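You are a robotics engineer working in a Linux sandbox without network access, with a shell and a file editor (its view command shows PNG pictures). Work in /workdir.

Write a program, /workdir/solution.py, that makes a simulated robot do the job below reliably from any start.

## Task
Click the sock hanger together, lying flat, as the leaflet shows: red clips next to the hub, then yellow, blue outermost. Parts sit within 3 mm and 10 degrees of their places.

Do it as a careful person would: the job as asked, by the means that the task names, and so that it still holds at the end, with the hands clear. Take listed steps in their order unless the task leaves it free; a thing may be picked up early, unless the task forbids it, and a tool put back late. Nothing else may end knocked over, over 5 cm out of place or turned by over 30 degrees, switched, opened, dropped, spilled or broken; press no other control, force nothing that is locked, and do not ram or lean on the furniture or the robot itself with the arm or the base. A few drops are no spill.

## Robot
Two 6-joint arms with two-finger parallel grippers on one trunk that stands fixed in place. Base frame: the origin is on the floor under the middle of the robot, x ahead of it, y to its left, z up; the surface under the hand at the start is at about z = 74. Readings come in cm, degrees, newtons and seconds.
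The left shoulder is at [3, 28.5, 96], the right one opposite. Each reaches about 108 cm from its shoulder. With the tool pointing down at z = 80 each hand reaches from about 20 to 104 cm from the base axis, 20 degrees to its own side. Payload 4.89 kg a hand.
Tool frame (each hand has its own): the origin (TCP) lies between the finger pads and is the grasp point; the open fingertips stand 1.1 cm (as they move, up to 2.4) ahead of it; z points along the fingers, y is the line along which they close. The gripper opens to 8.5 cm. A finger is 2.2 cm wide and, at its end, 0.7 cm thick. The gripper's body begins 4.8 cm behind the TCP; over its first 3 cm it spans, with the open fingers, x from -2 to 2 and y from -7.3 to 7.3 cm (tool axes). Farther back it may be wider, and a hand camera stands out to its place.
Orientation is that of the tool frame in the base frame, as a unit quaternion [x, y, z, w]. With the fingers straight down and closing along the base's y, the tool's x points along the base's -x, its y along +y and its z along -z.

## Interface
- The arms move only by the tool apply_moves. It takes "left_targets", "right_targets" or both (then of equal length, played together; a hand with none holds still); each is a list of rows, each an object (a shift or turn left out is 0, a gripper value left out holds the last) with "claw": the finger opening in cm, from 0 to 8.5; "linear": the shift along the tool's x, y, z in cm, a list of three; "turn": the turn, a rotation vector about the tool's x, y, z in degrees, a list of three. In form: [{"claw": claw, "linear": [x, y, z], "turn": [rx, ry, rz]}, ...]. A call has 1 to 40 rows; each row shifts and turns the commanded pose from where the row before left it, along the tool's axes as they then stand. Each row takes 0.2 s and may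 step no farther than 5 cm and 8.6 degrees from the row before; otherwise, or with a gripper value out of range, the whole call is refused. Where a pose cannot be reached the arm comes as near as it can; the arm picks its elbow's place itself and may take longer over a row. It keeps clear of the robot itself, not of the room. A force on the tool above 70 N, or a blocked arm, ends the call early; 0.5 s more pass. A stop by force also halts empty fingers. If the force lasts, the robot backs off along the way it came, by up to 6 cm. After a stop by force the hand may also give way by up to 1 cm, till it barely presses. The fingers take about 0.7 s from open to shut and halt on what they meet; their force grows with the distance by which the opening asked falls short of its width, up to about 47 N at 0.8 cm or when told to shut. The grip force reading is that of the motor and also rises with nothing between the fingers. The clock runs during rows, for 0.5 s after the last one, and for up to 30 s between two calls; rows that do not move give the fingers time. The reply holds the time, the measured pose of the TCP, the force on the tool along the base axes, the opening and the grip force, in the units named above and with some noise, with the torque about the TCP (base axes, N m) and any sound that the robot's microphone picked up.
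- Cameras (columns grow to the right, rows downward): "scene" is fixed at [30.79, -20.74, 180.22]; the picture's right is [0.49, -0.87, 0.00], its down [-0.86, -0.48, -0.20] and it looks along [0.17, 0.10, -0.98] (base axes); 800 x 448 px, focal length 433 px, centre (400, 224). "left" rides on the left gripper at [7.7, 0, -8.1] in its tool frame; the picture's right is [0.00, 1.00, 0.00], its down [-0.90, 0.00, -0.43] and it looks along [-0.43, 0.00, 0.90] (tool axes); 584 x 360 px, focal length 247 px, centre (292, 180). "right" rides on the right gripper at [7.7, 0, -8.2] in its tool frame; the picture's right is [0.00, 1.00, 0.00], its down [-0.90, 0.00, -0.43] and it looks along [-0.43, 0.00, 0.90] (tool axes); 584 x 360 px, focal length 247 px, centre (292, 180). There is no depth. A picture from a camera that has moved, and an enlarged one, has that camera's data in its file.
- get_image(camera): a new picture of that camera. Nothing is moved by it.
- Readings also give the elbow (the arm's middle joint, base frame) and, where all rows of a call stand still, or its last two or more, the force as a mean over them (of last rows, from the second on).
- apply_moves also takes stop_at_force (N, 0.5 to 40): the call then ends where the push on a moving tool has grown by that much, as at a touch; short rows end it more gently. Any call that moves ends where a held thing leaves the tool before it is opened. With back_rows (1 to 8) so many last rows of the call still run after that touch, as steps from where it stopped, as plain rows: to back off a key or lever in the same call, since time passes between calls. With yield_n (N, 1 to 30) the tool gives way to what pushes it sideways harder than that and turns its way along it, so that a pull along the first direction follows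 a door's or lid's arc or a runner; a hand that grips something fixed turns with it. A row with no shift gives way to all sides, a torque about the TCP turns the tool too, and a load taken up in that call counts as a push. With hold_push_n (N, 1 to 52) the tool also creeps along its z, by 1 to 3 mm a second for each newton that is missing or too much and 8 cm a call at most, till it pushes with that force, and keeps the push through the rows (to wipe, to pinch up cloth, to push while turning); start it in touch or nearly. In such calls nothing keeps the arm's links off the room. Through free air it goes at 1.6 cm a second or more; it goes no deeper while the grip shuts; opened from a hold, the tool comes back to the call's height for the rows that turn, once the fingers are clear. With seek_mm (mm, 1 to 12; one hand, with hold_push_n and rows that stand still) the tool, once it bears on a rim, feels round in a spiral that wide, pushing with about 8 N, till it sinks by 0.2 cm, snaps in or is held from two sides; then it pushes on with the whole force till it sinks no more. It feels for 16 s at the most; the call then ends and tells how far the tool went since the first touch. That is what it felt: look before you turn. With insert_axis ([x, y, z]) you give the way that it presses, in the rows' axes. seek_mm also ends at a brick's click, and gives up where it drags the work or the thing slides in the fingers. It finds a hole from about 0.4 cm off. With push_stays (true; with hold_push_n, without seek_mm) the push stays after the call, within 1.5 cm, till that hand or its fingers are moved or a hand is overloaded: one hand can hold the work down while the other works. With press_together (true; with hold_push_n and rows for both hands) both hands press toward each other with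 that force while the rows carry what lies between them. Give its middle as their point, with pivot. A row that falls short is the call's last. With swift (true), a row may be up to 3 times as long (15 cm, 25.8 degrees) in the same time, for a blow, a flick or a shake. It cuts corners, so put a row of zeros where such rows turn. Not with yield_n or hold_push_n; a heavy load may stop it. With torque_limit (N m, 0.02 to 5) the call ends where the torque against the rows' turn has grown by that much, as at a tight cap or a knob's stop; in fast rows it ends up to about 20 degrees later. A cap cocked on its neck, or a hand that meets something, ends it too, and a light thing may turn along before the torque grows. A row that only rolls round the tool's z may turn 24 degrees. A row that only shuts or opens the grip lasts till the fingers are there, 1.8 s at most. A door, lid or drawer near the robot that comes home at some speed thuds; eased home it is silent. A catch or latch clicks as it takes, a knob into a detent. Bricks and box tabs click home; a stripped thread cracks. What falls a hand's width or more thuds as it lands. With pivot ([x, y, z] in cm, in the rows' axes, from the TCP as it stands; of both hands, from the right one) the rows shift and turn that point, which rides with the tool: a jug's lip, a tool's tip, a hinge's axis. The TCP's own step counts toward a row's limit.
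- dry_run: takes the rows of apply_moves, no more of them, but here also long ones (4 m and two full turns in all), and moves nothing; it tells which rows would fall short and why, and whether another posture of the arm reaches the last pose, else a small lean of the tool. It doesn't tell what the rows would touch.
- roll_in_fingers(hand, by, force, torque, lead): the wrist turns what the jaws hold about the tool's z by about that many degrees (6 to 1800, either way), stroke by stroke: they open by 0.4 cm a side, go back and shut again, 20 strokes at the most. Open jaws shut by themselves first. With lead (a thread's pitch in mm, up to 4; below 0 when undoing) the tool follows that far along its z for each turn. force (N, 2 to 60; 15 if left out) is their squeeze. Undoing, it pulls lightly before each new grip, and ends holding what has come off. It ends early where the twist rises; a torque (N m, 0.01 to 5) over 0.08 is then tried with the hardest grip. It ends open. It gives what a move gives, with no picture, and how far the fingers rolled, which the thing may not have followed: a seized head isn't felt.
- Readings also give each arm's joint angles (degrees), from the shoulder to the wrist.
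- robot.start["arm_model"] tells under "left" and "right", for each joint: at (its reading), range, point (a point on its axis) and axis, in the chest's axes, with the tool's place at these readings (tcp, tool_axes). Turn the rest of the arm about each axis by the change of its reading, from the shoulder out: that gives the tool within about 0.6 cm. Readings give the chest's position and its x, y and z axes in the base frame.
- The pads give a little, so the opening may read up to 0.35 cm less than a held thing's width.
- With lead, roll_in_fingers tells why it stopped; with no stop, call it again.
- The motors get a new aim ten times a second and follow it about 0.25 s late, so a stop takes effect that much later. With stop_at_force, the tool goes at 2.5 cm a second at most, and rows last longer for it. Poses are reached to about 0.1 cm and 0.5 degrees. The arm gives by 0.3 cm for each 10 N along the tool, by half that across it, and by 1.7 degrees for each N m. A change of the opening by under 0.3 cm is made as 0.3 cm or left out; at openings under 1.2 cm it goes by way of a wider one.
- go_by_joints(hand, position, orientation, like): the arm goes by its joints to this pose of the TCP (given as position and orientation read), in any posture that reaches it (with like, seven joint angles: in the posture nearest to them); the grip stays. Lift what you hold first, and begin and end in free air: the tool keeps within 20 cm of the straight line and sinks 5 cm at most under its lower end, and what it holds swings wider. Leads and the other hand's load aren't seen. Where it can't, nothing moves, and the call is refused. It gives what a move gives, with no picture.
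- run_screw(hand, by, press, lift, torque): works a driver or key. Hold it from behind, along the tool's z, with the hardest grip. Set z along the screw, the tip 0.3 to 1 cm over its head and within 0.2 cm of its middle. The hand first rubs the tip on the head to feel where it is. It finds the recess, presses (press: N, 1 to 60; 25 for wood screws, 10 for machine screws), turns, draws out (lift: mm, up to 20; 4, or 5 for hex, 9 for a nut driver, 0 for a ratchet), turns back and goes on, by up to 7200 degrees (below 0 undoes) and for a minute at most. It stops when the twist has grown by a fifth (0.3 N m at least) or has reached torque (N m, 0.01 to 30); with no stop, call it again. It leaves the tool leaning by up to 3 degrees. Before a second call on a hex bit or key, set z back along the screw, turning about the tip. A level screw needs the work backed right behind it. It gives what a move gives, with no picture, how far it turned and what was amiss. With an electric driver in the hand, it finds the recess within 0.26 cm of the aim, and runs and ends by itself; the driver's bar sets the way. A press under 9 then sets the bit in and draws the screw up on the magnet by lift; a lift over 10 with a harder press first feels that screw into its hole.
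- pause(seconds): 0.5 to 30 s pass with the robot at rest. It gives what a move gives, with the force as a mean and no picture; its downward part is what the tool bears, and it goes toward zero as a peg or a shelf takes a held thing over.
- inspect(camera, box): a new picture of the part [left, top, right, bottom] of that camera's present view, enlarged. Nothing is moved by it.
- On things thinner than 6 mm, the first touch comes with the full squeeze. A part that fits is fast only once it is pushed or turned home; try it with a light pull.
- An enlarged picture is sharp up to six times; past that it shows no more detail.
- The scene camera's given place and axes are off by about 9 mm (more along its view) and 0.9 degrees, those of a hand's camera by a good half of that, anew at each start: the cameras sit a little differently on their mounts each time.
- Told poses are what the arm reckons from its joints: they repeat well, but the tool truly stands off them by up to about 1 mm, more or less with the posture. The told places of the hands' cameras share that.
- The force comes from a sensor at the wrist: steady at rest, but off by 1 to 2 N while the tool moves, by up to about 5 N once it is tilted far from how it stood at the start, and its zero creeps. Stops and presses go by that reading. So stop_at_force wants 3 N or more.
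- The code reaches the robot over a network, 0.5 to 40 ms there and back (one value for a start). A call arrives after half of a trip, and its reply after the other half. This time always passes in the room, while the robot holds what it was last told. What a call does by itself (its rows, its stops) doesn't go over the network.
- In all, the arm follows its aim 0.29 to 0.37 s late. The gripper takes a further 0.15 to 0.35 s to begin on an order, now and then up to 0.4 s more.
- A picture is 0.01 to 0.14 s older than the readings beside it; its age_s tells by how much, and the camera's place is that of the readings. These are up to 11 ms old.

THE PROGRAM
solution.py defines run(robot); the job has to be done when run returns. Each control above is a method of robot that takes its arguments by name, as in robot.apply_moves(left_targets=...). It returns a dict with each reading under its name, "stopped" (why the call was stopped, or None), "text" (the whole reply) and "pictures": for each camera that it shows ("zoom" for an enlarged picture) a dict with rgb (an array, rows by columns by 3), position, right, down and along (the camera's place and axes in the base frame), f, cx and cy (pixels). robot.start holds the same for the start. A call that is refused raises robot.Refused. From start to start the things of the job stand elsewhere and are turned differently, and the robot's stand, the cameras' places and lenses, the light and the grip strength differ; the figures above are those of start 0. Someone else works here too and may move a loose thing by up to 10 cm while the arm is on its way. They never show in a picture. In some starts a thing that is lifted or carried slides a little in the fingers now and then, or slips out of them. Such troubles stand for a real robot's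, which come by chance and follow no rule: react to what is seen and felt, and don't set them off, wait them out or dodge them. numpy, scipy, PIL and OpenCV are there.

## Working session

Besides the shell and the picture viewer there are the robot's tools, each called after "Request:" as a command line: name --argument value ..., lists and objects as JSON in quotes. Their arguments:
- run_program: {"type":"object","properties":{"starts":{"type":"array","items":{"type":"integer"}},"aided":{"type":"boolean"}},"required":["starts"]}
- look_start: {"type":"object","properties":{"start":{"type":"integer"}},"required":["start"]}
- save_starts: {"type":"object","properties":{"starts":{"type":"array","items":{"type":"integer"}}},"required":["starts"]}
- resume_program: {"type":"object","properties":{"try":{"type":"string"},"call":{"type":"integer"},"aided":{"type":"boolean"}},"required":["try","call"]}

Start 0 reads:
time: 0.0
left_position: [62.17, 15.68, 106.34]
left_orientation: [0.0, 1.0, 0.0, 0.0]
left_wrist_force: [0.0, 0.0, 0.0]
left_moment: [0.0, 0.0, 0.0]
left_gripper_width: 8.52
left_finger_force: 0.1
left_joint angles: [12.6, 16.2, 0.0, 83.0, 99.2, 90.0, 12.6]
left_elbow: [17.4, 38.71, 136.81]
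right_position: [56.81, -44.86, 101.69]
right_orientation: [0.0, 1.0, 0.0, 0.0]
right_wrist_force: [0.0, 0.0, 0.0]
right_moment: [0.0, 0.0, 0.0]
right_gripper_width: 8.52
right_finger_force: 0.1
right_joint angles: [-18.5, 2.7, 0.0, 106.1, 108.7, 90.0, -18.5]
right_elbow: [8.11, -41.99, 138.51]
chest position: [0.01, 0.02, 95.99]
chest axes: [[1.0, 0.0, 0.0], [0.0, 1.0, 0.0], [0.0, 0.0, 1.0]]
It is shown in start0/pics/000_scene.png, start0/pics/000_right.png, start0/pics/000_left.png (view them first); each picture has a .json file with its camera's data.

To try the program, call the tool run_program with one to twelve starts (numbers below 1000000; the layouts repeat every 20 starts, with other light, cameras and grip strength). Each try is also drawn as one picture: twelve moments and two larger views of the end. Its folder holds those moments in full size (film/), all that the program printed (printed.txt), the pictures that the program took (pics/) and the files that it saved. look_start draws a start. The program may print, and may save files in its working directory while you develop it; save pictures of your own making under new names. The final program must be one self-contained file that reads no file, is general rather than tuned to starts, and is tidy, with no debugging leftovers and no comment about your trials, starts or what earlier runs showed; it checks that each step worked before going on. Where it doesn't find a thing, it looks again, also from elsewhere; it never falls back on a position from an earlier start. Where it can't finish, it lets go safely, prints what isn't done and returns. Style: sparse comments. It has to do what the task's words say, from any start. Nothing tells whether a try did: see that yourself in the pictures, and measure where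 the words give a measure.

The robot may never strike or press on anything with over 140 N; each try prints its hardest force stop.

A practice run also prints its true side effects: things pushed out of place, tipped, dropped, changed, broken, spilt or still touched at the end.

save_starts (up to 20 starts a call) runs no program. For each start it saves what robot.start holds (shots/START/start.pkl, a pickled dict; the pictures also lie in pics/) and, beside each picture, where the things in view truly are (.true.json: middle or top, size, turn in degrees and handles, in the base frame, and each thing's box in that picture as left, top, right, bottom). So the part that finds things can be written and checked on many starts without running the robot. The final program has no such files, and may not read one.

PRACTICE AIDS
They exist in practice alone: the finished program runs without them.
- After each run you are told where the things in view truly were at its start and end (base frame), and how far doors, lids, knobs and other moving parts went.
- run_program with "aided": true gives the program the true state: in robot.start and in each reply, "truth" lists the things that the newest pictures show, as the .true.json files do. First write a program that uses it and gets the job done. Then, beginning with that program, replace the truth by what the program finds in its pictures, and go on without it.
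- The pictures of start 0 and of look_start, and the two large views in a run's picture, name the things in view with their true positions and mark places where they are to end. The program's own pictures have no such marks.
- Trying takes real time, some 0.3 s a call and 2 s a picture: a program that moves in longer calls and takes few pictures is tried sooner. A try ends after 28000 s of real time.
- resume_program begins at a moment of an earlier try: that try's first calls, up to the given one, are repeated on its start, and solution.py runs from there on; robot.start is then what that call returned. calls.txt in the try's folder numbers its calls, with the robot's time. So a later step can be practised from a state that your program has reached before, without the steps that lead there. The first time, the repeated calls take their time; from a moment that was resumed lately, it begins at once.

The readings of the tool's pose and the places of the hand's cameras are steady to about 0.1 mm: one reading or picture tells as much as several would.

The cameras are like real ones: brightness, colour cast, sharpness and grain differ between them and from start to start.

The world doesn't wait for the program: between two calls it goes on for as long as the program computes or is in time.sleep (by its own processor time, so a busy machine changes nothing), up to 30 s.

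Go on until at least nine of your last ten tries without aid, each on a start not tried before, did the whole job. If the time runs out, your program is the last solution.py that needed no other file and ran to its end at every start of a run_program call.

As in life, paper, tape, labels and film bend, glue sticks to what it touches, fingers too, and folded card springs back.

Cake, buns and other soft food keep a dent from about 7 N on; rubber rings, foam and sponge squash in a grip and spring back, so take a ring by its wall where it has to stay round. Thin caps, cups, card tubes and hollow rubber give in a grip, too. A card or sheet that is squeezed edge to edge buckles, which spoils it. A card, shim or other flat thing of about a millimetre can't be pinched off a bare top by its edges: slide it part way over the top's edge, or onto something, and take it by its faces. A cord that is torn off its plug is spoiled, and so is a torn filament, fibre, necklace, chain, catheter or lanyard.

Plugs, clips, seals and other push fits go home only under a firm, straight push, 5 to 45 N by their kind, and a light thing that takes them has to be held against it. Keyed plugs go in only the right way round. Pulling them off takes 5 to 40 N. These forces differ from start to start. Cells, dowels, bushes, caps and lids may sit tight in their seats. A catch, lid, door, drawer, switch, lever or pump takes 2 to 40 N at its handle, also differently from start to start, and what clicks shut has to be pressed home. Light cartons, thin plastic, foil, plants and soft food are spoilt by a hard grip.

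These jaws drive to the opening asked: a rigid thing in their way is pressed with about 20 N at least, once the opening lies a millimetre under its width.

```bash
cd /workdir; ls -laR . | head -50; cat start0/pics/*.json
```

```text
.:
total 16
drwxr-xr-x  4 agent agent 4096 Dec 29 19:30 .
drwxr-xr-x 22 root  root  4096 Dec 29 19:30 ..
drwxr-xr-x  2 agent agent 4096 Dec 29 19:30 pics
drwxr-xr-x  3 agent agent 4096 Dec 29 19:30 start0

./pics:
total 8
drwxr-xr-x 2 agent agent 4096 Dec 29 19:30 .
drwxr-xr-x 4 agent agent 4096 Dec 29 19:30 ..

./start0:
total 12
drwxr-xr-x 3 agent agent 4096 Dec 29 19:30 .
drwxr-xr-x 4 agent agent 4096 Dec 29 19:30 ..
drwxr-xr-x 2 agent agent 4096 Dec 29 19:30 pics

./start0/pics:
total 1176
drwxr-xr-x 2 agent agent   4096 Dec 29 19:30 .
drwxr-xr-x 3 agent agent   4096 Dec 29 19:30 ..
-rw-r--r-- 1 agent agent    195 Jan  1  1970 000_left.json
-rw-r--r-- 1 agent agent 313080 Jan  1  1970 000_left.png
-rw-r--r-- 1 agent agent    193 Jan  1  1970 000_right.json
-rw-r--r-- 1 agent agent 288364 Jan  1  1970 000_right.png
-rw-r--r-- 1 agent agent    197 Jan  1  1970 000_scene.json
-rw-r--r-- 1 agent agent 574082 Jan  1  1970 000_scene.png
{"position": [54.41, 15.69, 114.59], "right": [-0.0004, 1.0, -0.0008], "down": [0.9018, 0.0007, 0.4321], "along": [0.4321, -0.0006, -0.9018], "f": 246.9, "cx": 292.0, "cy": 180.0, "age_s": 0.041}{"position": [49.18, -44.85, 109.78], "right": [-0.0005, 1.0, -0.0001], "down": [0.9018, 0.0005, 0.432], "along": [0.432, 0.0001, -0.9018], "f": 246.9, "cx": 292.0, "cy": 180.0, "age_s": 0.023}{"position": [30.79, -20.74, 180.22], "right": [0.4886, -0.8725, 0.0], "down": [-0.8551, -0.4789, -0.1986], "along": [0.1733, 0.0971, -0.9801], "f": 433.3, "cx": 400.0, "cy": 224.0, "age_s": 0.106}
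```

View /workdir/start0/pics/000_scene.png

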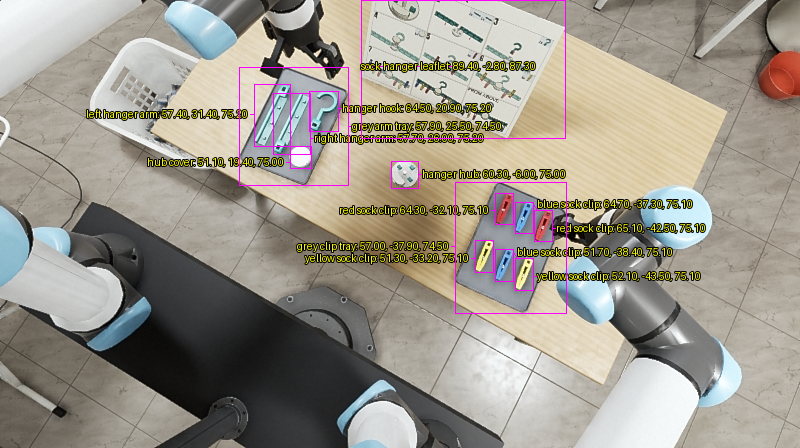

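View /workdir/start0/pics/000_right.png

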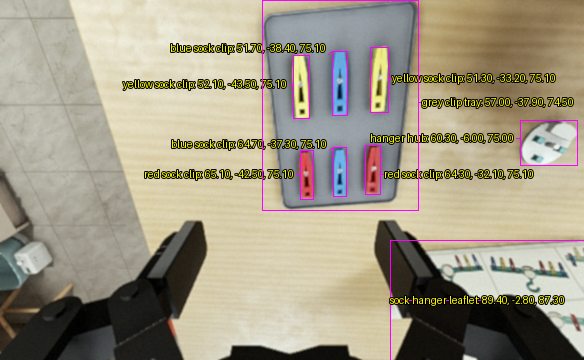

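View /workdir/start0/pics/000_left.png

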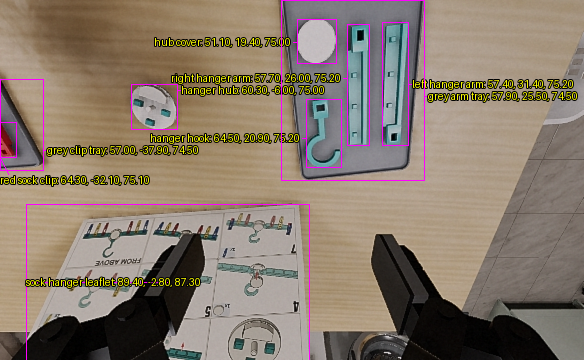

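Request:
save_starts --starts '[0,1,2,3,4,5,6,7,8,9,10,11,12,13,14,15,16,17,18,19]'

```text
shots/0: start.pkl, pics/000_scene.true.json, pics/000_right.true.json, pics/000_left.true.json
shots/1: start.pkl, pics/000_scene.true.json, pics/000_right.true.json, pics/000_left.true.json
shots/2: start.pkl, pics/000_scene.true.json, pics/000_right.true.json, pics/000_left.true.json
shots/3: start.pkl, pics/000_scene.true.json, pics/000_right.true.json, pics/000_left.true.json
shots/4: start.pkl, pics/000_scene.true.json, pics/000_right.true.json, pics/000_left.true.json
shots/5: start.pkl, pics/000_scene.true.json, pics/000_right.true.json, pics/000_left.true.json
shots/6: start.pkl, pics/000_scene.true.json, pics/000_right.true.json, pics/000_left.true.json
shots/7: start.pkl, pics/000_scene.true.json, pics/000_right.true.json, pics/000_left.true.json
shots/8: start.pkl, pics/000_scene.true.json, pics/000_right.true.json, pics/000_left.true.json
shots/9: start.pkl, pics/000_scene.true.json, pics/000_right.true.json, pics/000_left.true.json
shots/10: start.pkl, pics/000_scene.true.json, pics/000_right.true.json, pics/000_left.true.json
shots/11: start.pkl, pics/000_scene.true.json, pics/000_right.true.json, pics/000_left.true.json
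shots/12: start.pkl, pics/000_scene.true.json, pics/000_right.true.json, pics/000_left.true.json
shots/13: start.pkl, pics/000_scene.true.json, pics/000_right.true.json, pics/000_left.true.json
shots/14: start.pkl, pics/000_scene.true.json, pics/000_right.true.json, pics/000_left.true.json
shots/15: start.pkl, pics/000_scene.true.json, pics/000_right.true.json, pics/000_left.true.json
shots/16: start.pkl, pics/000_scene.true.json, pics/000_right.true.json, pics/000_left.true.json
shots/17: start.pkl, pics/000_scene.true.json, pics/000_right.true.json, pics/000_left.true.json
shots/18: start.pkl, pics/000_scene.true.json, pics/000_right.true.json, pics/000_left.true.json
shots/19: start.pkl, pics/000_scene.true.json, pics/000_right.true.json, pics/000_left.true.json
```

```bash
cd /workdir; ls shots/0 shots/0/pics; cat shots/0/pics/*scene*.true.json; nproc; free -g; python3 -c "import cv2,scipy,numpy;print(cv2.__version__,scipy.__version__,numpy.__version__)"; python3 --version; pip list 2>/dev/null
```

```text
shots/0:
pics
start.pkl

shots/0/pics:
000_left.json
000_left.png
000_left.true.json
000_right.json
000_right.png
000_right.true.json
000_scene.json
000_scene.png
000_scene.true.json
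{"time_s": 0.0, "things": [{"name": "hanger hub", "centre": [60.3, -6.0, 75.0], "size": [7.0, 7.0, 2.1], "yaw": -111.0, "tilt": 0, "foot_top_z": [74.0, 76.1], "box": [391, 161, 418, 188]}, {"name": "left hanger arm", "centre": [57.4, 31.4, 75.2], "size": [17.0, 2.7, 1.4], "yaw": 7.0, "tilt": 0, "foot_top_z": [74.5, 75.9], "box": [254, 84, 290, 146]}, {"name": "right hanger arm", "centre": [57.7, 26.0, 75.2], "size": [17.0, 2.7, 1.4], "yaw": 7.0, "tilt": 0, "foot_top_z": [74.5, 75.9], "box": [273, 93, 310, 154]}, {"name": "hanger hook", "centre": [64.5, 20.9, 75.2], "size": [5.8, 11.2, 1.4], "yaw": -83.0, "tilt": 0, "foot_top_z": [74.5, 75.9], "box": [309, 91, 338, 131]}, {"name": "hub cover", "centre": [51.1, 19.4, 75.0], "size": [5.4, 5.4, 1.0], "yaw": -83.0, "tilt": 0, "foot_top_z": [74.5, 75.5], "box": [290, 146, 311, 168]}, {"name": "red sock clip", "centre": [64.3, -32.1, 75.1], "size": [1.8, 7.9, 1.2], "yaw": -85.0, "tilt": 0, "foot_top_z": [74.5, 75.7], "box": [495, 193, 513, 224]}, {"name": "yellow sock clip", "centre": [52.1, -43.5, 75.1], "size": [1.8, 7.9, 1.2], "yaw": -85.0, "tilt": 0, "foot_top_z": [74.5, 75.7], "box": [515, 258, 533, 290]}, {"name": "blue sock clip", "centre": [51.7, -38.4, 75.1], "size": [1.8, 7.9, 1.2], "yaw": -85.0, "tilt": 0, "foot_top_z": [74.5, 75.7], "box": [495, 249, 513, 281]}, {"name": "red sock clip", "centre": [65.1, -42.5, 75.1], "size": [1.8, 7.9, 1.2], "yaw": -85.0, "tilt": 0, "foot_top_z": [74.5, 75.7], "box": [534, 210, 552, 241]}, {"name": "yellow sock clip", "centre": [51.3, -33.2, 75.1], "size": [1.8, 7.9, 1.2], "yaw": -85.0, "tilt": 0, "foot_top_z": [74.5, 75.7], "box": [475, 240, 493, 272]}, {"name": "blue sock clip", "centre": [64.7, -37.3, 75.1], "size": [1.8, 7.9, 1.2], "yaw": -85.0, "tilt": 0, "foot_top_z": [74.5,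 75.7], "box": [515, 202, 533, 233]}, {"name": "grey clip tray", "centre": [57.0, -37.9, 74.5], "size": [19.0, 28.0, 1.1], "yaw": -85.0, "tilt": 0, "foot_top_z": [74.0, 75.1], "box": [455, 182, 566, 313]}, {"name": "grey arm tray", "centre": [57.9, 25.5, 74.5], "size": [19.0, 28.0, 1.1], "yaw": -83.0, "tilt": 0, "foot_top_z": [74.0, 75.1], "box": [239, 67, 348, 185]}, {"name": "sock hanger leaflet", "centre": [89.4, -2.8, 87.3], "size": [42.0, 19.3, 26.5], "yaw": -85.0, "tilt": 0, "foot_top_z": [74.0, 100.5], "box": [361, 0, 565, 138]}]}2
               total        used        free      shared  buff/cache   available
Mem:               3           0           3           0           0           3
Swap:              0           0           0
4.12.0 1.16.1 2.3.5
Python 3.13.15
```

```bash
cd /workdir; cat > /tmp/a.py <<'E'
import json,pickle
for s in range(20):
    t=json.load(open(f'shots/{s}/pics/000_scene.true.json'))['things']
    st=pickle.load(open(f'shots/{s}/start.pkl','rb'))
    print('==',s,st['left_position'],st['right_position'],st['chest position'] if 'chest position' in st else None, st['pictures']['scene']['position'],st['pictures']['scene']['along'],st['pictures']['scene']['f'])
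    for x in t: print('   ',x['name'],x['centre'],x['size'],x['yaw'],x['tilt'],x['foot_top_z'])
print(st.keys()); print(st['arm_model']); print(st['text'])
E
python3 /tmp/a.py > /tmp/o.txt; head -75 /tmp/o.txt; tail -30 /tmp/o.txt
```

```text
== 0 [62.17, 15.68, 106.34] [56.81, -44.86, 101.69] [0.01, 0.02, 95.99] [ 30.79 -20.74 180.22] [ 0.1733  0.0971 -0.9801] 433.3
    hanger hub [60.3, -6.0, 75.0] [7.0, 7.0, 2.1] -111.0 0 [74.0, 76.1]
    left hanger arm [57.4, 31.4, 75.2] [17.0, 2.7, 1.4] 7.0 0 [74.5, 75.9]
    right hanger arm [57.7, 26.0, 75.2] [17.0, 2.7, 1.4] 7.0 0 [74.5, 75.9]
    hanger hook [64.5, 20.9, 75.2] [5.8, 11.2, 1.4] -83.0 0 [74.5, 75.9]
    hub cover [51.1, 19.4, 75.0] [5.4, 5.4, 1.0] -83.0 0 [74.5, 75.5]
    red sock clip [64.3, -32.1, 75.1] [1.8, 7.9, 1.2] -85.0 0 [74.5, 75.7]
    yellow sock clip [52.1, -43.5, 75.1] [1.8, 7.9, 1.2] -85.0 0 [74.5, 75.7]
    blue sock clip [51.7, -38.4, 75.1] [1.8, 7.9, 1.2] -85.0 0 [74.5, 75.7]
    red sock clip [65.1, -42.5, 75.1] [1.8, 7.9, 1.2] -85.0 0 [74.5, 75.7]
    yellow sock clip [51.3, -33.2, 75.1] [1.8, 7.9, 1.2] -85.0 0 [74.5, 75.7]
    blue sock clip [64.7, -37.3, 75.1] [1.8, 7.9, 1.2] -85.0 0 [74.5, 75.7]
    grey clip tray [57.0, -37.9, 74.5] [19.0, 28.0, 1.1] -85.0 0 [74.0, 75.1]
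    grey arm tray [57.9, 25.5, 74.5] [19.0, 28.0, 1.1] -83.0 0 [74.0, 75.1]
    sock hanger leaflet [89.4, -2.8, 87.3] [42.0, 19.3, 26.5] -85.0 0 [74.0, 100.5]
== 1 [53.74, 16.0, 101.85] [64.88, -40.87, 101.5] [-0.0, -0.0, 95.98] [  6.48  89.39 161.5 ] [ 0.4366 -0.6683 -0.6023] 615.4
    hanger hub [63.8, 1.7, 75.0] [7.0, 7.0, 2.1] -76.0 0 [74.0, 76.1]
    left hanger arm [63.1, 35.8, 75.2] [17.0, 2.7, 1.4] -6.0 0 [74.5, 75.9]
    right hanger arm [62.1, 30.5, 75.2] [17.0, 2.7, 1.4] -6.0 0 [74.5, 75.9]
    hanger hook [67.6, 24.0, 75.2] [5.8, 11.2, 1.4] -96.0 0 [74.5, 75.9]
    hub cover [54.2, 25.6, 75.0] [5.4, 5.4, 1.0] -96.0 0 [74.5, 75.5]
    red sock clip [69.3, -27.9, 75.1] [1.8, 7.9, 1.2] -95.0 0 [74.5, 75.7]
    yellow sock clip [55.4, -37.1, 75.1] [1.8, 7.9, 1.2] -95.0 0 [74.5, 75.7]
    blue sock clip [55.9, -31.9, 75.1] [1.8, 7.9, 1.2] -95.0 0 [74.5, 75.7]
    red sock clip [68.4, -38.3, 75.1] [1.8, 7.9, 1.2] -95.0 0 [74.5, 75.7]
    yellow sock clip [56.4, -26.7, 75.1] [1.8, 7.9, 1.2] -95.0 0 [74.5, 75.7]
    blue sock clip [68.9, -33.1, 75.1] [1.8, 7.9, 1.2] -95.0 0 [74.5, 75.7]
    grey clip tray [61.2, -32.4, 74.5] [19.0, 28.0, 1.1] -95.0 0 [74.0, 75.1]
    grey arm tray [62.3, 29.9, 74.5] [19.0, 28.0, 1.1] -96.0 0 [74.0, 75.1]
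    sock hanger leaflet [89.3, -4.7, 87.3] [42.0, 19.3, 26.5] -90.0 0 [74.0, 100.5]
== 2 [62.74, 29.99, 105.09] [51.79, -21.43, 107.68] [-0.0, -0.01, 96.01] [-85.57 132.15 216.43] [ 0.5709 -0.5666 -0.5942] 615.4
    hanger hub [49.7, 11.0, 75.0] [7.0, 7.0, 2.1] -77.0 0 [74.0, 76.1]
    left hanger arm [45.2, 45.7, 75.2] [17.0, 2.7, 1.4] 2.0 0 [74.5, 75.9]
    right hanger arm [44.9, 40.3, 75.2] [17.0, 2.7, 1.4] 2.0 0 [74.5, 75.9]
    hanger hook [51.3, 34.6, 75.2] [5.8, 11.2, 1.4] -88.0 0 [74.5, 75.9]
    hub cover [37.8, 34.3, 75.0] [5.4, 5.4, 1.0] -88.0 0 [74.5, 75.5]
    red sock clip [52.7, -19.3, 75.1] [1.8, 7.9, 1.2] -93.0 0 [74.5, 75.7]
    yellow sock clip [39.2, -29.0, 75.1] [1.8, 7.9, 1.2] -93.0 0 [74.5, 75.7]
    blue sock clip [39.5, -23.8, 75.1] [1.8, 7.9, 1.2] -93.0 0 [74.5, 75.7]
    red sock clip [52.2, -29.7, 75.1] [1.8, 7.9, 1.2] -93.0 0 [74.5, 75.7]
    yellow sock clip [39.7, -18.6, 75.1] [1.8, 7.9, 1.2] -93.0 0 [74.5, 75.7]
    blue sock clip [52.5, -24.5, 75.1] [1.8, 7.9, 1.2] -93.0 0 [74.5, 75.7]
    grey clip tray [44.7, -24.1, 74.5] [19.0, 28.0, 1.1] -93.0 0 [74.0, 75.1]
    sock hanger leaflet [75.6, 6.3, 87.3] [42.0, 19.3, 26.5] -81.0 0 [74.0, 100.5]
    grey arm tray [45.2, 39.7, 74.5] [19.0, 28.0, 1.1] -88.0 0 [74.0, 75.1]
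== 3 [56.39, 22.35, 106.37] [53.69, -16.14, 108.3] [0.01, 0.0, 96.0] [ 12.13   6.71 174.09] [ 0.377   0.0069 -0.9262] 615.4
    hanger hub [56.1, 5.8, 75.0] [7.0, 7.0, 2.1] -95.0 0 [74.0, 76.1]
    left hanger arm [51.7, 46.0, 75.2] [17.0, 2.7, 1.4] 0.0 0 [74.5, 75.9]
    right hanger arm [51.3, 40.6, 75.2] [17.0, 2.7, 1.4] 0.0 0 [74.5, 75.9]
    hanger hook [57.4, 34.7, 75.2] [5.8, 11.2, 1.4] -90.0 0 [74.5, 75.9]
    hub cover [44.0, 34.8, 75.0] [5.4, 5.4, 1.0] -90.0 0 [74.5, 75.5]
    red sock clip [59.2, -17.3, 75.1] [1.8, 7.9, 1.2] -91.0 0 [74.5, 75.7]
    yellow sock clip [46.1, -27.4, 75.1] [1.8, 7.9, 1.2] -91.0 0 [74.5, 75.7]
    blue sock clip [46.1, -22.2, 75.1] [1.8, 7.9, 1.2] -91.0 0 [74.5, 75.7]
    red sock clip [59.0, -27.7, 75.1] [1.8, 7.9, 1.2] -91.0 0 [74.5, 75.7]
    yellow sock clip [46.2, -17.0, 75.1] [1.8, 7.9, 1.2] -91.0 0 [74.5, 75.7]
    blue sock clip [59.1, -22.5, 75.1] [1.8, 7.9, 1.2] -91.0 0 [74.5, 75.7]
    grey clip tray [51.4, -22.3, 74.5] [19.0, 28.0, 1.1] -91.0 0 [74.0, 75.1]
    grey arm tray [51.5, 40.0, 74.5] [19.0, 28.0, 1.1] -90.0 0 [74.0, 75.1]
    sock hanger leaflet [82.7, 3.5, 87.3] [42.0, 19.3, 26.5] -91.0 0 [74.0, 100.5]
== 4 [67.09, 29.79, 101.1] [60.5, -29.46, 107.01] [-0.0, -0.01, 95.98] [ 31.34  -6.96 180.45] [ 0.2035  0.0783 -0.9759] 509.8
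    hanger hub [63.5, 6.3, 75.0] [7.0, 7.0, 2.1] -87.0 0 [74.0, 76.1]
    left hanger arm [65.5, 46.2, 75.2] [17.0, 2.7, 1.4] -2.0 0 [74.5, 75.9]
    right hanger arm [65.0, 40.8, 75.2] [17.0, 2.7, 1.4] -2.0 0 [74.5, 75.9]
    hanger hook [71.0, 34.8, 75.2] [5.8, 11.2, 1.4] -92.0 0 [74.5, 75.9]
    hub cover [57.5, 35.2, 75.0] [5.4, 5.4, 1.0] -92.0 0 [74.5, 75.5]
    red sock clip [69.7, -17.9, 75.1] [1.8, 7.9, 1.2] -92.0 0 [74.5, 75.7]
    yellow sock clip [56.3, -27.7, 75.1] [1.8, 7.9, 1.2] -92.0 0 [74.5, 75.7]
    blue sock clip [56.5, -22.5, 75.1] [1.8, 7.9, 1.2] -92.0 0 [74.5, 75.7]
    red sock clip [69.3, -28.3, 75.1] [1.8, 7.9, 1.2] -92.0 0 [74.5, 75.7]
    yellow sock clip [56.8, -17.3, 75.1] [1.8, 7.9, 1.2] -92.0 0 [74.5, 75.7]
    blue sock clip [69.5, -23.1, 75.1] [1.8, 7.9, 1.2] -92.0 0 [74.5, 75.7]
    grey arm tray [65.2, 40.2, 74.5] [19.0, 28.0, 1.1] -92.0 0 [74.0, 75.1]
    grey clip tray [61.8, -22.7, 74.5] [19.0, 28.0, 1.1] -92.0 0 [74.0, 75.1]
    sock hanger leaflet [93.6, 2.3, 87.3] [42.0, 19.3, 26.5] -74.0 0 [74.0, 100.5]
    red sock clip [68.3, -17.8, 75.1] [1.8, 7.9, 1.2] -89.0 0 [74.5, 75.7]
    yellow sock clip [55.6, -28.4, 75.1] [1.8, 7.9, 1.2] -89.0 0 [74.5, 75.7]
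    blue sock clip [55.4, -23.2, 75.1] [1.8, 7.9, 1.2] -89.0 0 [74.5, 75.7]
    red sock clip [68.6, -28.1, 75.1] [1.8, 7.9, 1.2] -89.0 0 [74.5, 75.7]
    yellow sock clip [55.3, -18.0, 75.1] [1.8, 7.9, 1.2] -89.0 0 [74.5, 75.7]
    blue sock clip [68.4, -22.9, 75.1] [1.8, 7.9, 1.2] -89.0 0 [74.5, 75.7]
    grey clip tray [60.7, -23.1, 74.5] [19.0, 28.0, 1.1] -89.0 0 [74.0, 75.1]
    grey arm tray [60.0, 39.7, 74.5] [19.0, 28.0, 1.1] -93.0 0 [74.0, 75.1]
    sock hanger leaflet [90.8, 8.5, 87.3] [42.0, 19.3, 26.5] -77.0 0 [74.0, 100.5]
dict_keys(['stopped', 'text', 'time', 'left_position', 'left_orientation', 'left_wrist_force', 'left_moment', 'left_gripper_width', 'left_finger_force', 'left_joint angles', 'left_elbow', 'right_position', 'right_orientation', 'right_wrist_force', 'right_moment', 'right_gripper_width', 'right_finger_force', 'right_joint angles', 'right_elbow', 'chest position', 'chest axes', 'pictures', 'arm_model'])
{'left': {'at': [8.0, 10.37, 0.0, 89.45, 99.85, 89.97, 7.99], 'range': [[-170.0, 170.0], [-95.0, 112.0], [0.0, 0.0], [2.0, 164.0], [-66.0, 273.0], [-170.0, 170.0], [-175.0, 175.0]], 'point': [[6.0, 42.0, 0.0], [4.08, 28.33, 0.0], [4.08, 28.33, 0.0], [13.48, 40.24, 41.81], [51.73, 34.87, 35.12], [49.96, 22.29, 35.12], [59.87, 20.89, 25.12]], 'axis': [[0.0, 0.0, -1.0], [0.1392, 0.9903, 0.0], [0.0, 0.0, 0.0], [0.1392, 0.9903, 0.0], [-0.1392, -0.9903, 0.0], [0.9903, -0.1392, 0.0004], [-0.0003, 0.0005, 1.0]], 'slides': [False, False, False, False, False, False, False], 'tcp': [59.87, 20.88, 10.91], 'tool_axes': [[-1.0, 0.0002, -0.0003], [0.0002, 1.0, -0.0005], [0.0003, -0.0005, -1.0]]}, 'right': {'at': [11.56, 2.79, 0.0, 98.23, 101.0, 89.98, 11.52], 'range': [[-170.0, 170.0], [-95.0, 112.0], [0.0, 0.0], [2.0, 164.0], [-66.0, 273.0], [-170.0, 170.0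], [-175.0, 175.0]], 'point': [[6.0, -42.0, 0.0], [3.24, -28.48, 0.0], [3.24, -28.48, 0.0], [7.89, -40.9, 42.45], [45.58, -33.19, 34.95], [43.04, -20.75, 34.95], [52.83, -18.74, 24.95]], 'axis': [[0.0, 0.0, 1.0], [-0.2004, 0.9797, 0.0], [0.0, 0.0, 0.0], [-0.2004, 0.9797, 0.0], [0.2004, -0.9797, 0.0], [-0.9797, -0.2004, 0.0004], [-0.0004, 0.0003, -1.0]], 'slides': [False, False, False, False, False, False, False], 'tcp': [52.83, -18.74, 10.74], 'tool_axes': [[-1.0, -0.0007, 0.0004], [-0.0007, 1.0, 0.0003], [-0.0004, 0.0003, -1.0]]}}
time: 0.0
left_position: [59.88, 20.89, 106.91]
left_orientation: [0.0, 1.0, 0.0, 0.0]
left_wrist_force: [0.0, 0.0, 0.0]
left_moment: [0.0, 0.0, 0.0]
left_gripper_width: 8.53
left_finger_force: 0.0
left_joint angles: [8.0, 10.4, 0.0, 89.5, 99.8, 90.0, 8.0]
left_elbow: [13.51, 40.19, 137.82]
right_position: [52.84, -18.75, 106.77]
right_orientation: [0.0, 1.0, 0.0, 0.0]
right_wrist_force: [0.0, 0.0, 0.0]
right_moment: [0.0, 0.0, 0.0]
right_gripper_width: 8.53
right_finger_force: 0.1
right_joint angles: [11.6, 2.8, 0.0, 98.2, 101.0, 90.0, 11.5]
right_elbow: [7.9, -40.9, 138.41]
chest position: [-0.0, -0.0, 96.02]
chest axes: [[1.0, 0.0, 0.0], [0.0, 1.0, 0.0], [0.0, 0.0, 1.0]]
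```

```bash
cd /workdir; python3 -c "
from PIL import Image
for k in range(2):
    W=Image.new('RGB',(1600,448*3))
    for i in range(6):
        W.paste(Image.open(f'shots/{k*6+i}/pics/000_scene.png'),((i%2)*800,(i//2)*448))
    W.save(f'/tmp/m{k}.png')
"
```

```text
(no output)
```

View /tmp/m0.png

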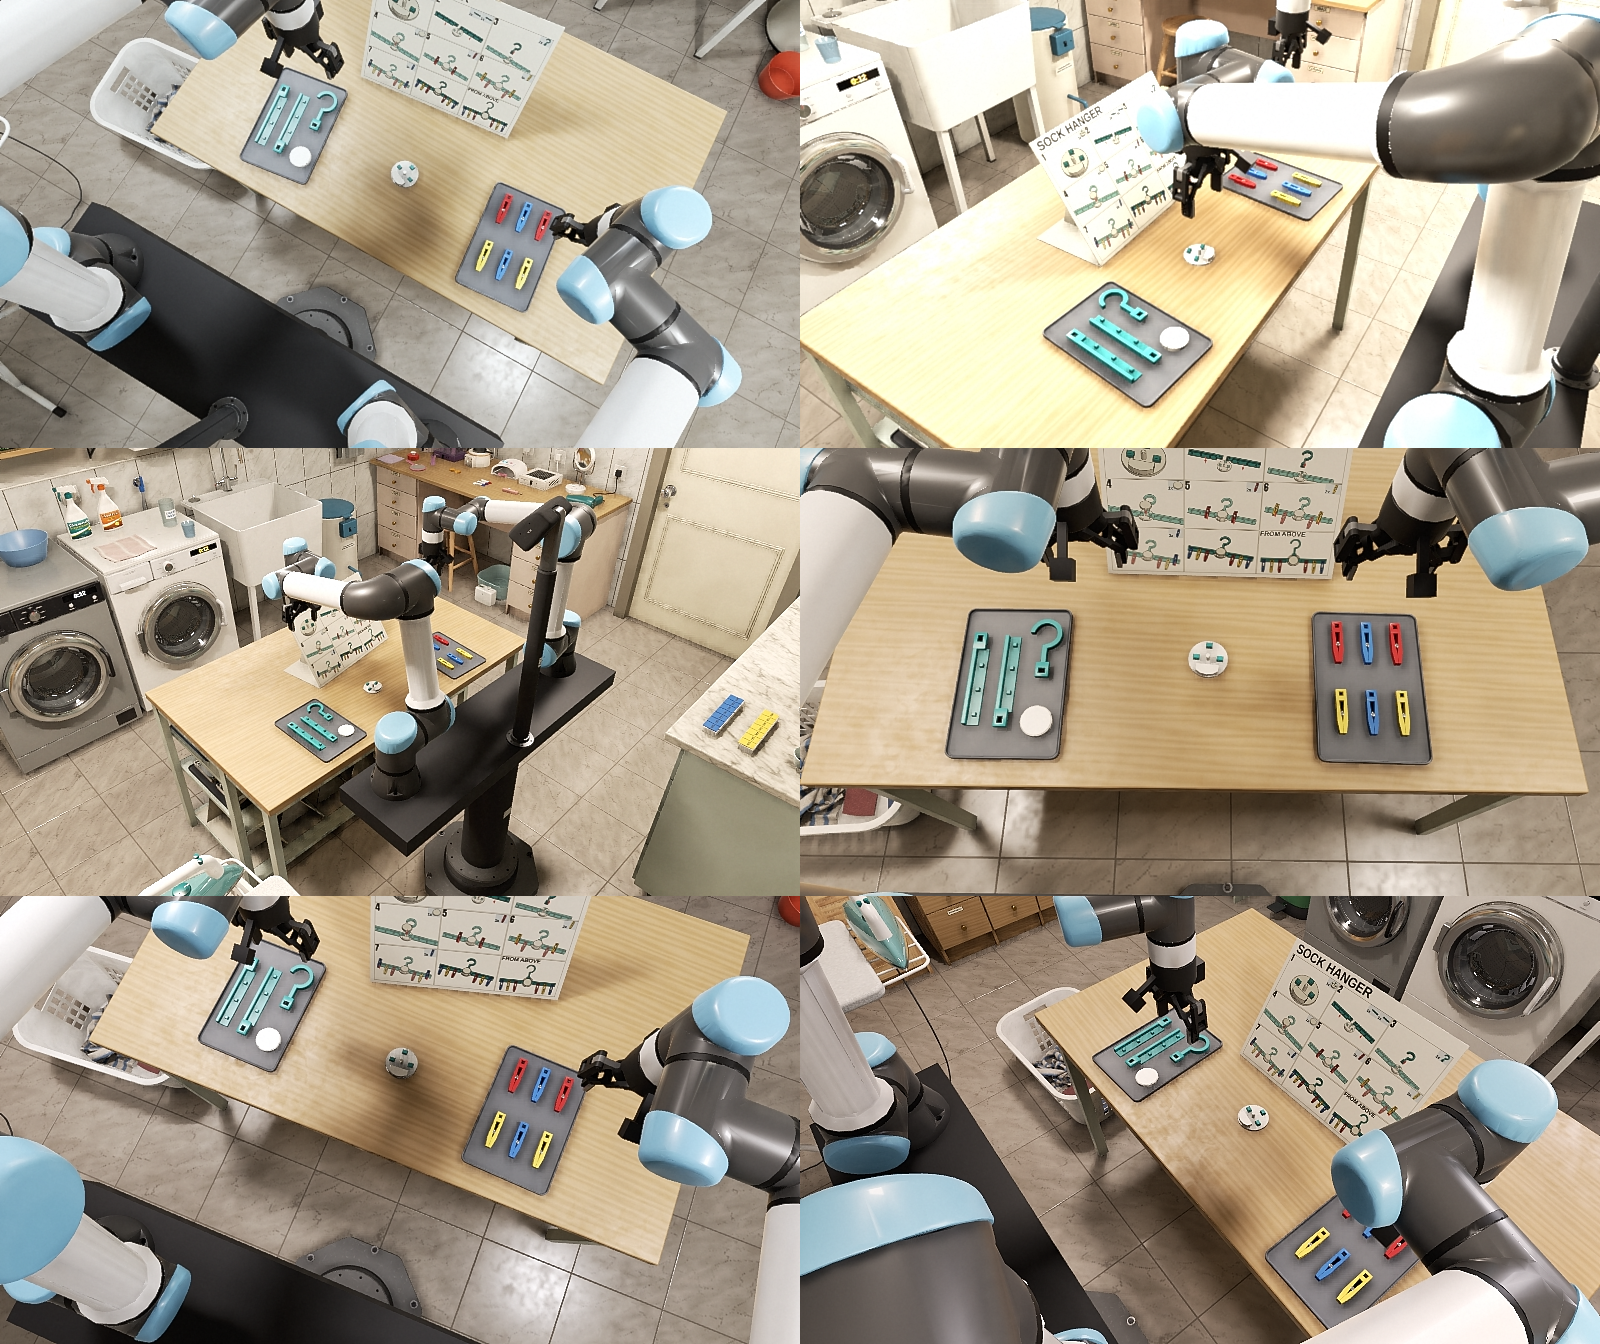

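```bash
cd /workdir; cat > /tmp/a.py <<'E'
import json,pickle
for s in range(20):
    T={}
    for c in ['scene','left','right']:
        for x in json.load(open(f'shots/{s}/pics/000_{c}.true.json'))['things']:
            T[x['name']]=x
    st=pickle.load(open(f'shots/{s}/start.pkl','rb'))
    f=lambda n:(T[n]['centre'],T[n]['yaw']) if n in T else None
    print(s,f('hanger hub'),f('grey arm tray'),f('grey clip tray'),f('sock hanger leaflet'),st['pictures']['left']['f'],st['pictures']['right']['f'],st['left_position'],st['right_position'])
    import numpy as np
    for h in ['left','right']:
        p=st['pictures'][h]; print('       ',h,np.round(np.array(p['position'])-st[h+'_position'],2),p['along'],p['rgb'].shape,p.keys() if s==0 else '')
E
python3 /tmp/a.py
```

```text
0 ([60.3, -6.0, 75.0], -111.0) ([57.9, 25.5, 74.5], -83.0) ([57.0, -37.9, 74.5], -85.0) ([89.4, -2.8, 87.3], -85.0) 246.9 246.9 [62.17, 15.68, 106.34] [56.81, -44.86, 101.69]
        left [-7.76  0.01  8.25] [ 4.321e-01 -6.000e-04 -9.018e-01] (360, 584, 3) dict_keys(['position', 'right', 'down', 'along', 'f', 'cx', 'cy', 'age_s', 'rgb'])
        right [-7.63  0.01  8.09] [ 4.320e-01  1.000e-04 -9.018e-01] (360, 584, 3) dict_keys(['position', 'right', 'down', 'along', 'f', 'cx', 'cy', 'age_s', 'rgb'])
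1 ([63.8, 1.7, 75.0], -76.0) ([62.3, 29.9, 74.5], -96.0) ([61.2, -32.4, 74.5], -95.0) ([89.3, -4.7, 87.3], -90.0) 246.9 246.9 [53.74, 16.0, 101.85] [64.88, -40.87, 101.5]
        left [-7.69  0.07  8.25] [ 0.4334 -0.0015 -0.9012] (360, 584, 3) 
        right [-7.71 -0.07  8.09] [ 0.4338 -0.0011 -0.901 ] (360, 584, 3) 
2 ([49.7, 11.0, 75.0], -77.0) ([45.2, 39.7, 74.5], -88.0) ([44.7, -24.1, 74.5], -93.0) ([75.6, 6.3, 87.3], -81.0) 246.9 246.9 [62.74, 29.99, 105.09] [51.79, -21.43, 107.68]
        left [-7.63  0.03  8.23] [ 4.312e-01 -8.000e-04 -9.022e-01] (360, 584, 3) 
        right [-7.72  0.    8.11] [ 4.315e-01  5.000e-04 -9.021e-01] (360, 584, 3) 
3 ([56.1, 5.8, 75.0], -95.0) ([51.5, 40.0, 74.5], -90.0) ([51.4, -22.3, 74.5], -91.0) ([82.7, 3.5, 87.3], -91.0) 246.9 246.9 [56.39, 22.35, 106.37] [53.69, -16.14, 108.3]
        left [-7.78  0.01  8.28] [ 4.291e-01 -8.000e-04 -9.033e-01] (360, 584, 3) 
        right [-7.61 -0.02  8.1 ] [ 0.4293 -0.0021 -0.9031] (360, 584, 3) 
4 ([63.5, 6.3, 75.0], -87.0) ([65.2, 40.2, 74.5], -92.0) ([61.8, -22.7, 74.5], -92.0) ([93.6, 2.3, 87.3], -74.0) 246.9 246.9 [67.09, 29.79, 101.1] [60.5, -29.46, 107.01]
        left [-7.58  0.02  8.29] [ 4.308e-01  2.000e-04 -9.025e-01] (360, 584, 3) 
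        right [-7.74 -0.01  8.09] [ 4.309e-01  3.000e-04 -9.024e-01] (360, 584, 3) 
5 ([65.9, 0.1, 75.0], -104.0) ([60.9, 30.1, 74.5], -87.0) ([59.8, -34.2, 74.5], -90.0) ([86.2, -4.0, 87.3], -89.0) 246.9 246.9 [54.88, 11.56, 101.42] [54.96, -39.07, 102.06]
        left [-7.65 -0.05  8.29] [ 0.432  -0.0015 -0.9019] (360, 584, 3) 
        right [-7.73  0.03  8.1 ] [ 0.4329 -0.0028 -0.9014] (360, 584, 3) 
6 ([64.8, -0.3, 75.0], -109.0) ([60.2, 30.2, 74.5], -88.0) ([58.9, -32.4, 74.5], -89.0) ([87.8, -5.5, 87.3], -83.0) 246.9 246.9 [65.26, 23.39, 104.91] [61.67, -29.92, 100.12]
        left [-7.71  0.07  8.25] [ 0.4312  0.0023 -0.9022] (360, 584, 3) 
        right [-7.66 -0.01  8.1 ] [ 0.4304  0.0016 -0.9026] (360, 584, 3) 
7 ([46.9, 2.3, 75.0], -110.0) ([44.8, 35.2, 74.5], -93.0) ([48.8, -27.7, 74.5], -82.0) ([71.3, 7.4, 87.3], -89.0) 246.9 246.9 [69.93, 27.99, 100.61] [64.26, -25.94, 100.76]
        left [-7.69  0.08  8.31] [ 4.320e-01  8.000e-04 -9.019e-01] (360, 584, 3) 
        right [-7.69 -0.07  8.1 ] [ 4.325e-01  5.000e-04 -9.016e-01] (360, 584, 3) 
8 ([60.7, -8.9, 75.0], -95.0) ([56.3, 25.3, 74.5], -85.0) ([56.0, -39.0, 74.5], -92.0) ([86.0, -0.9, 87.3], -84.0) 246.9 246.9 [65.26, 13.68, 101.83] [61.05, -43.46, 99.51]
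        left [-7.62 -0.07  8.33] [ 4.295e-01  4.000e-04 -9.031e-01] (360, 584, 3) 
        right [-7.76  0.02  8.1 ] [ 4.299e-01  2.000e-04 -9.029e-01] (360, 584, 3) 
9 ([64.1, -2.0, 75.0], -94.0) ([62.6, 30.3, 74.5], -78.0) ([60.6, -33.9, 74.5], -88.0) ([92.1, 1.3, 87.3], -85.0) 246.9 246.9 [71.23, 22.05, 98.35] [61.73, -42.82, 104.6]
        left [-7.7   0.05  8.24] [ 4.292e-01  7.000e-04 -9.032e-01] (360, 584, 3) 
        right [-7.69 -0.02  8.1 ] [ 0.4289 -0.001  -0.9033] (360, 584, 3) 
10 ([60.4, 11.4, 75.0], -89.0) ([58.9, 44.9, 74.5], -99.0) ([56.1, -17.2, 74.5], -94.0) ([87.4, 14.5, 87.3], -92.0) 246.9 246.9 [70.33, 36.09, 103.2] [52.31, -20.12, 100.71]
        left [-7.6   0.06  8.3 ] [ 0.4298 -0.0015 -0.9029] (360, 584, 3) 
        right [-7.74 -0.03  8.08] [ 4.293e-01  5.000e-04 -9.032e-01] (360, 584, 3) 
11 ([58.0, -7.5, 75.0], -103.0) ([57.6, 25.2, 74.5], -89.0) ([58.2, -38.0, 74.5], -81.0) ([86.8, 0.4, 87.3], -82.0) 246.9 246.9 [60.27, 9.02, 101.78] [62.06, -41.22, 106.13]
        left [-7.69 -0.05  8.27] [ 4.313e-01 -7.000e-04 -9.022e-01] (360, 584, 3) 
        right [-7.67  0.06  8.09] [ 4.305e-01  1.000e-04 -9.026e-01] (360, 584, 3) 
12 ([61.6, 0.7, 75.0], -77.0) ([54.8, 29.7, 74.5], -91.0) ([56.9, -32.9, 74.5], -85.0) None 246.9 246.9 [52.59, 19.53, 107.37] [64.95, -30.74, 107.55]
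        left [-7.6  -0.1   8.09] [ 0.4288  0.0015 -0.9033] (360, 584, 3) 
        right [-7.7   0.02  8.08] [ 4.306e-01  5.000e-04 -9.026e-01] (360, 584, 3) 
13 ([71.5, 2.2, 75.0], -72.0) ([67.5, 34.9, 74.5], -91.0) ([64.5, -27.0, 74.5], -86.0) None 246.9 246.9 [61.11, 24.01, 106.27] [57.28, -33.05, 102.12]
        left [-7.74  0.06  8.28] [ 0.4312  0.0016 -0.9022] (360, 584, 3) 
        right [-7.68 -0.06  8.11] [ 0.4298  0.0014 -0.903 ] (360, 584, 3) 
14 ([61.7, 6.0, 75.0], -82.0) ([55.0, 34.8, 74.5], -96.0) ([59.0, -28.2, 74.5], -85.0) None 246.9 246.9 [50.76, 23.73, 107.51] [68.08, -40.09, 101.37]
        left [-7.73 -0.04  8.23] [ 4.307e-01  8.000e-04 -9.026e-01] (360, 584, 3) 
        right [-7.67  0.03  8.13] [ 4.304e-01  3.000e-04 -9.027e-01] (360, 584, 3) 
15 ([47.1, -0.5, 75.0], -83.0) ([45.8, 30.3, 74.5], -88.0) ([48.4, -32.0, 74.5], -86.0) ([77.7, -9.2, 87.3], -84.0) 246.9 246.9 [54.36, 13.82, 99.98] [65.59, -40.86, 106.62]
        left [-7.78  0.04  8.3 ] [ 0.4297 -0.0014 -0.903 ] (360, 584, 3) 
        right [-7.61 -0.02  8.11] [ 4.302e-01 -4.000e-04 -9.028e-01] (360, 584, 3) 
16 ([72.6, 9.2, 75.0], -113.0) ([67.1, 40.3, 74.5], -88.0) ([66.6, -24.0, 74.5], -89.0) ([94.5, 3.0, 87.3], -91.0) 246.9 246.9 [66.22, 29.1, 103.11] [69.32, -33.42, 104.58]
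        left [-7.77  0.09  8.31] [ 0.4315  0.0015 -0.9021] (360, 584, 3) 
        right [-7.65 -0.05  8.1 ] [ 4.313e-01  3.000e-04 -9.022e-01] (360, 584, 3) 
17 ([61.3, 13.2, 75.0], -129.0) ([58.7, 45.0, 74.5], -96.0) ([54.4, -16.9, 74.5], -89.0) ([83.0, 7.8, 87.3], -81.0) 246.9 246.9 [52.17, 35.3, 103.64] [66.36, -19.18, 99.99]
        left [-7.7   0.08  8.26] [ 4.303e-01 -8.000e-04 -9.026e-01] (360, 584, 3) 
        right [-7.68 -0.03  8.1 ] [ 0.4304 -0.0014 -0.9026] (360, 584, 3) 
18 ([51.9, 0.0, 75.0], -86.0) ([48.8, 29.8, 74.5], -85.0) ([45.5, -34.2, 74.5], -91.0) ([77.7, -8.6, 87.3], -80.0) 246.9 246.9 [55.37, 8.57, 98.14] [52.96, -37.93, 100.74]
        left [-7.62  0.07  8.32] [ 4.313e-01 -8.000e-04 -9.022e-01] (360, 584, 3) 
        right [-7.74 -0.07  8.13] [ 4.307e-01  2.000e-04 -9.025e-01] (360, 584, 3) 
19 ([67.2, 5.4, 75.0], -76.0) ([60.0, 39.7, 74.5], -93.0) ([60.7, -23.1, 74.5], -89.0) ([90.8, 8.5, 87.3], -77.0) 246.9 246.9 [59.88, 20.89, 106.91] [52.84, -18.75, 106.77]
        left [-7.8   0.01  8.31] [ 4.310e-01 -8.000e-04 -9.024e-01] (360, 584, 3) 
        right [-7.62  0.    8.09] [ 4.300e-01  5.000e-04 -9.029e-01] (360, 584, 3) 
```

Request:
look_start --start 3

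```text
time: 0.0
left_position: [56.39, 22.35, 106.37]
left_orientation: [-0.001, 1.0, 0.001, 0.0]
left_wrist_force: [0.0, 0.0, 0.0]
left_moment: [0.0, 0.0, 0.0]
left_gripper_width: 8.51
left_finger_force: 0.0
left_joint angles: [7.0, 5.4, 0.0, 96.0, 101.4, 90.1, 7.0]
left_elbow: [9.89, 40.79, 138.3]
right_position: [53.69, -16.14, 108.3]
right_orientation: [0.0, 1.0, 0.0, 0.0]
right_wrist_force: [0.0, 0.0, 0.0]
right_moment: [0.0, 0.0, 0.0]
right_gripper_width: 8.51
right_finger_force: 0.0
right_joint angles: [14.2, 5.1, 0.0, 93.4, 98.6, 90.0, 14.2]
right_elbow: [9.49, -40.39, 138.31]
chest position: [0.01, 0.0, 96.0]
chest axes: [[1.0, 0.0, 0.0], [0.0, 1.0, 0.0], [0.0, 0.0, 1.0]]
pictures: runs/002_start3/pics/000_scene.png, runs/002_start3/pics/000_right.png, runs/002_start3/pics/000_left.png
```

```bash
mkdir -p /workdir/dev; cd /workdir; cat > dev/base.py <<'E'
import numpy as np, pickle
from scipy.spatial.transform import Rotation as Rot
DOWN = np.diag([-1.0, 1.0, -1.0])
def rz(a): return Rot.from_euler('z', a, degrees=True).as_matrix()
def ry(a): return Rot.from_euler('y', a, degrees=True).as_matrix()
def rx(a): return Rot.from_euler('x', a, degrees=True).as_matrix()
class B:
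    def __init__(s, robot):
        s.r = robot; s.last = robot.start; s.log=[]
    def pose(s, h):
        return np.array(s.last[h+'_position'], float), Rot.from_quat(s.last[h+'_orientation']).as_matrix()
    def rows(s, p0, R0, p1, R1, step=4.0, astep=8.0, claw=None, n=None):
        rv = Rot.from_matrix(R0.T @ R1).as_rotvec(degrees=True)
        n = n or max(1, int(np.ceil(np.linalg.norm(p1-p0)/step)), int(np.ceil(np.linalg.norm(rv)/astep)))
        out=[]; R=R0
        for i in range(n):
            row={'linear':(R.T@(p1-p0)/n).tolist(),'turn':(rv/n).tolist()}
            if claw is not None: row['claw']=claw
            out.append(row); R=R@Rot.from_rotvec(rv/n,degrees=True).as_matrix()
        return out
    def go(s, h, p, R=None, claw=None, step=4.0, **kw):
        p0,R0=s.pose(h)
        R=R0 if R is None else R
        rows=s.rows(p0,R0,np.array(p,float),R,step=step,claw=claw)
        s.last=s.r.apply_moves(**{h+'_targets':rows},**kw)
        p1,R1=s.pose(h)
        print('go',h,np.round(p,2),'err',np.round(p1-p,2),np.round(Rot.from_matrix(R1@R.T).as_rotvec(degrees=True),2),'F',s.last[h+'_wrist_force'],'w',s.last[h+'_gripper_width'],s.last['stopped'],'t',s.last['time'])
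        return s.last
    def snap(s,h,name,box=None):
        r=s.r.get_image(camera=h) if box is None else s.r.inspect(camera=h,box=box)
        pic=r['pictures'][h if box is None else 'zoom']
        s.log.append((name,pic,{k:v for k,v in r.items() if k!='pictures'}))
        return pic
    def save(s):
        pickle.dump(s.log,open('log.pkl','wb'))
def proj(pic,P):
    d=np.asarray(P,float)-np.array(pic['position'])
    z=d@np.array(pic['along'])
    return np.stack([pic['cx']+pic['f']*(d@np.array(pic['right']))/z,pic['cy']+pic['f']*(d@np.array(pic['down']))/z],-1)
E
cat > dev/e1.py <<'E'
def run(robot):
    b=B(robot)
    T={t['name']:t for t in robot.start['truth']}
    print(robot.start['truth'])
    L=np.array(T['sock hanger leaflet']['centre']); H=np.array(T['hanger hub']['centre'])
    b.go('right',[50,-40,108])
    R=ry(-25)@DOWN
    r=b.go('left',[L[0]-22,L[1],104],R)
    print(r['text']); print(r.keys(), r['pictures'].keys())
    pic=b.snap('left','leaf')
    for j in range(3):
        for i in range(3):
            x0=100+i*125; y0=30+j*85
            z=b.snap('left','leafz',[x0,y0,x0+150,y0+100])
    print({k:(v if k!='rgb' else v.shape) for k,v in z.items()})
    b.go('left',[H[0]-5,H[1],100],DOWN)
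    for dz,tilt in [(10,0),(10,25)]:
        R=ry(tilt)@DOWN
        cam=H+np.array([0,0,16])+ (np.array([-7,0,0]) if tilt==0 else 0)
        b.go('left',cam-R@np.array([7.7,0,-8.1]),R)
        pic=b.snap('left','hub')
        u=proj(pic,H); b.snap('left','hubz',[int(u[0]-80),int(u[1]-70),int(u[0]+80),int(u[1]+70)])
    b.save()
E
cat dev/base.py dev/e1.py > solution.py
```

```text
(no output)
```

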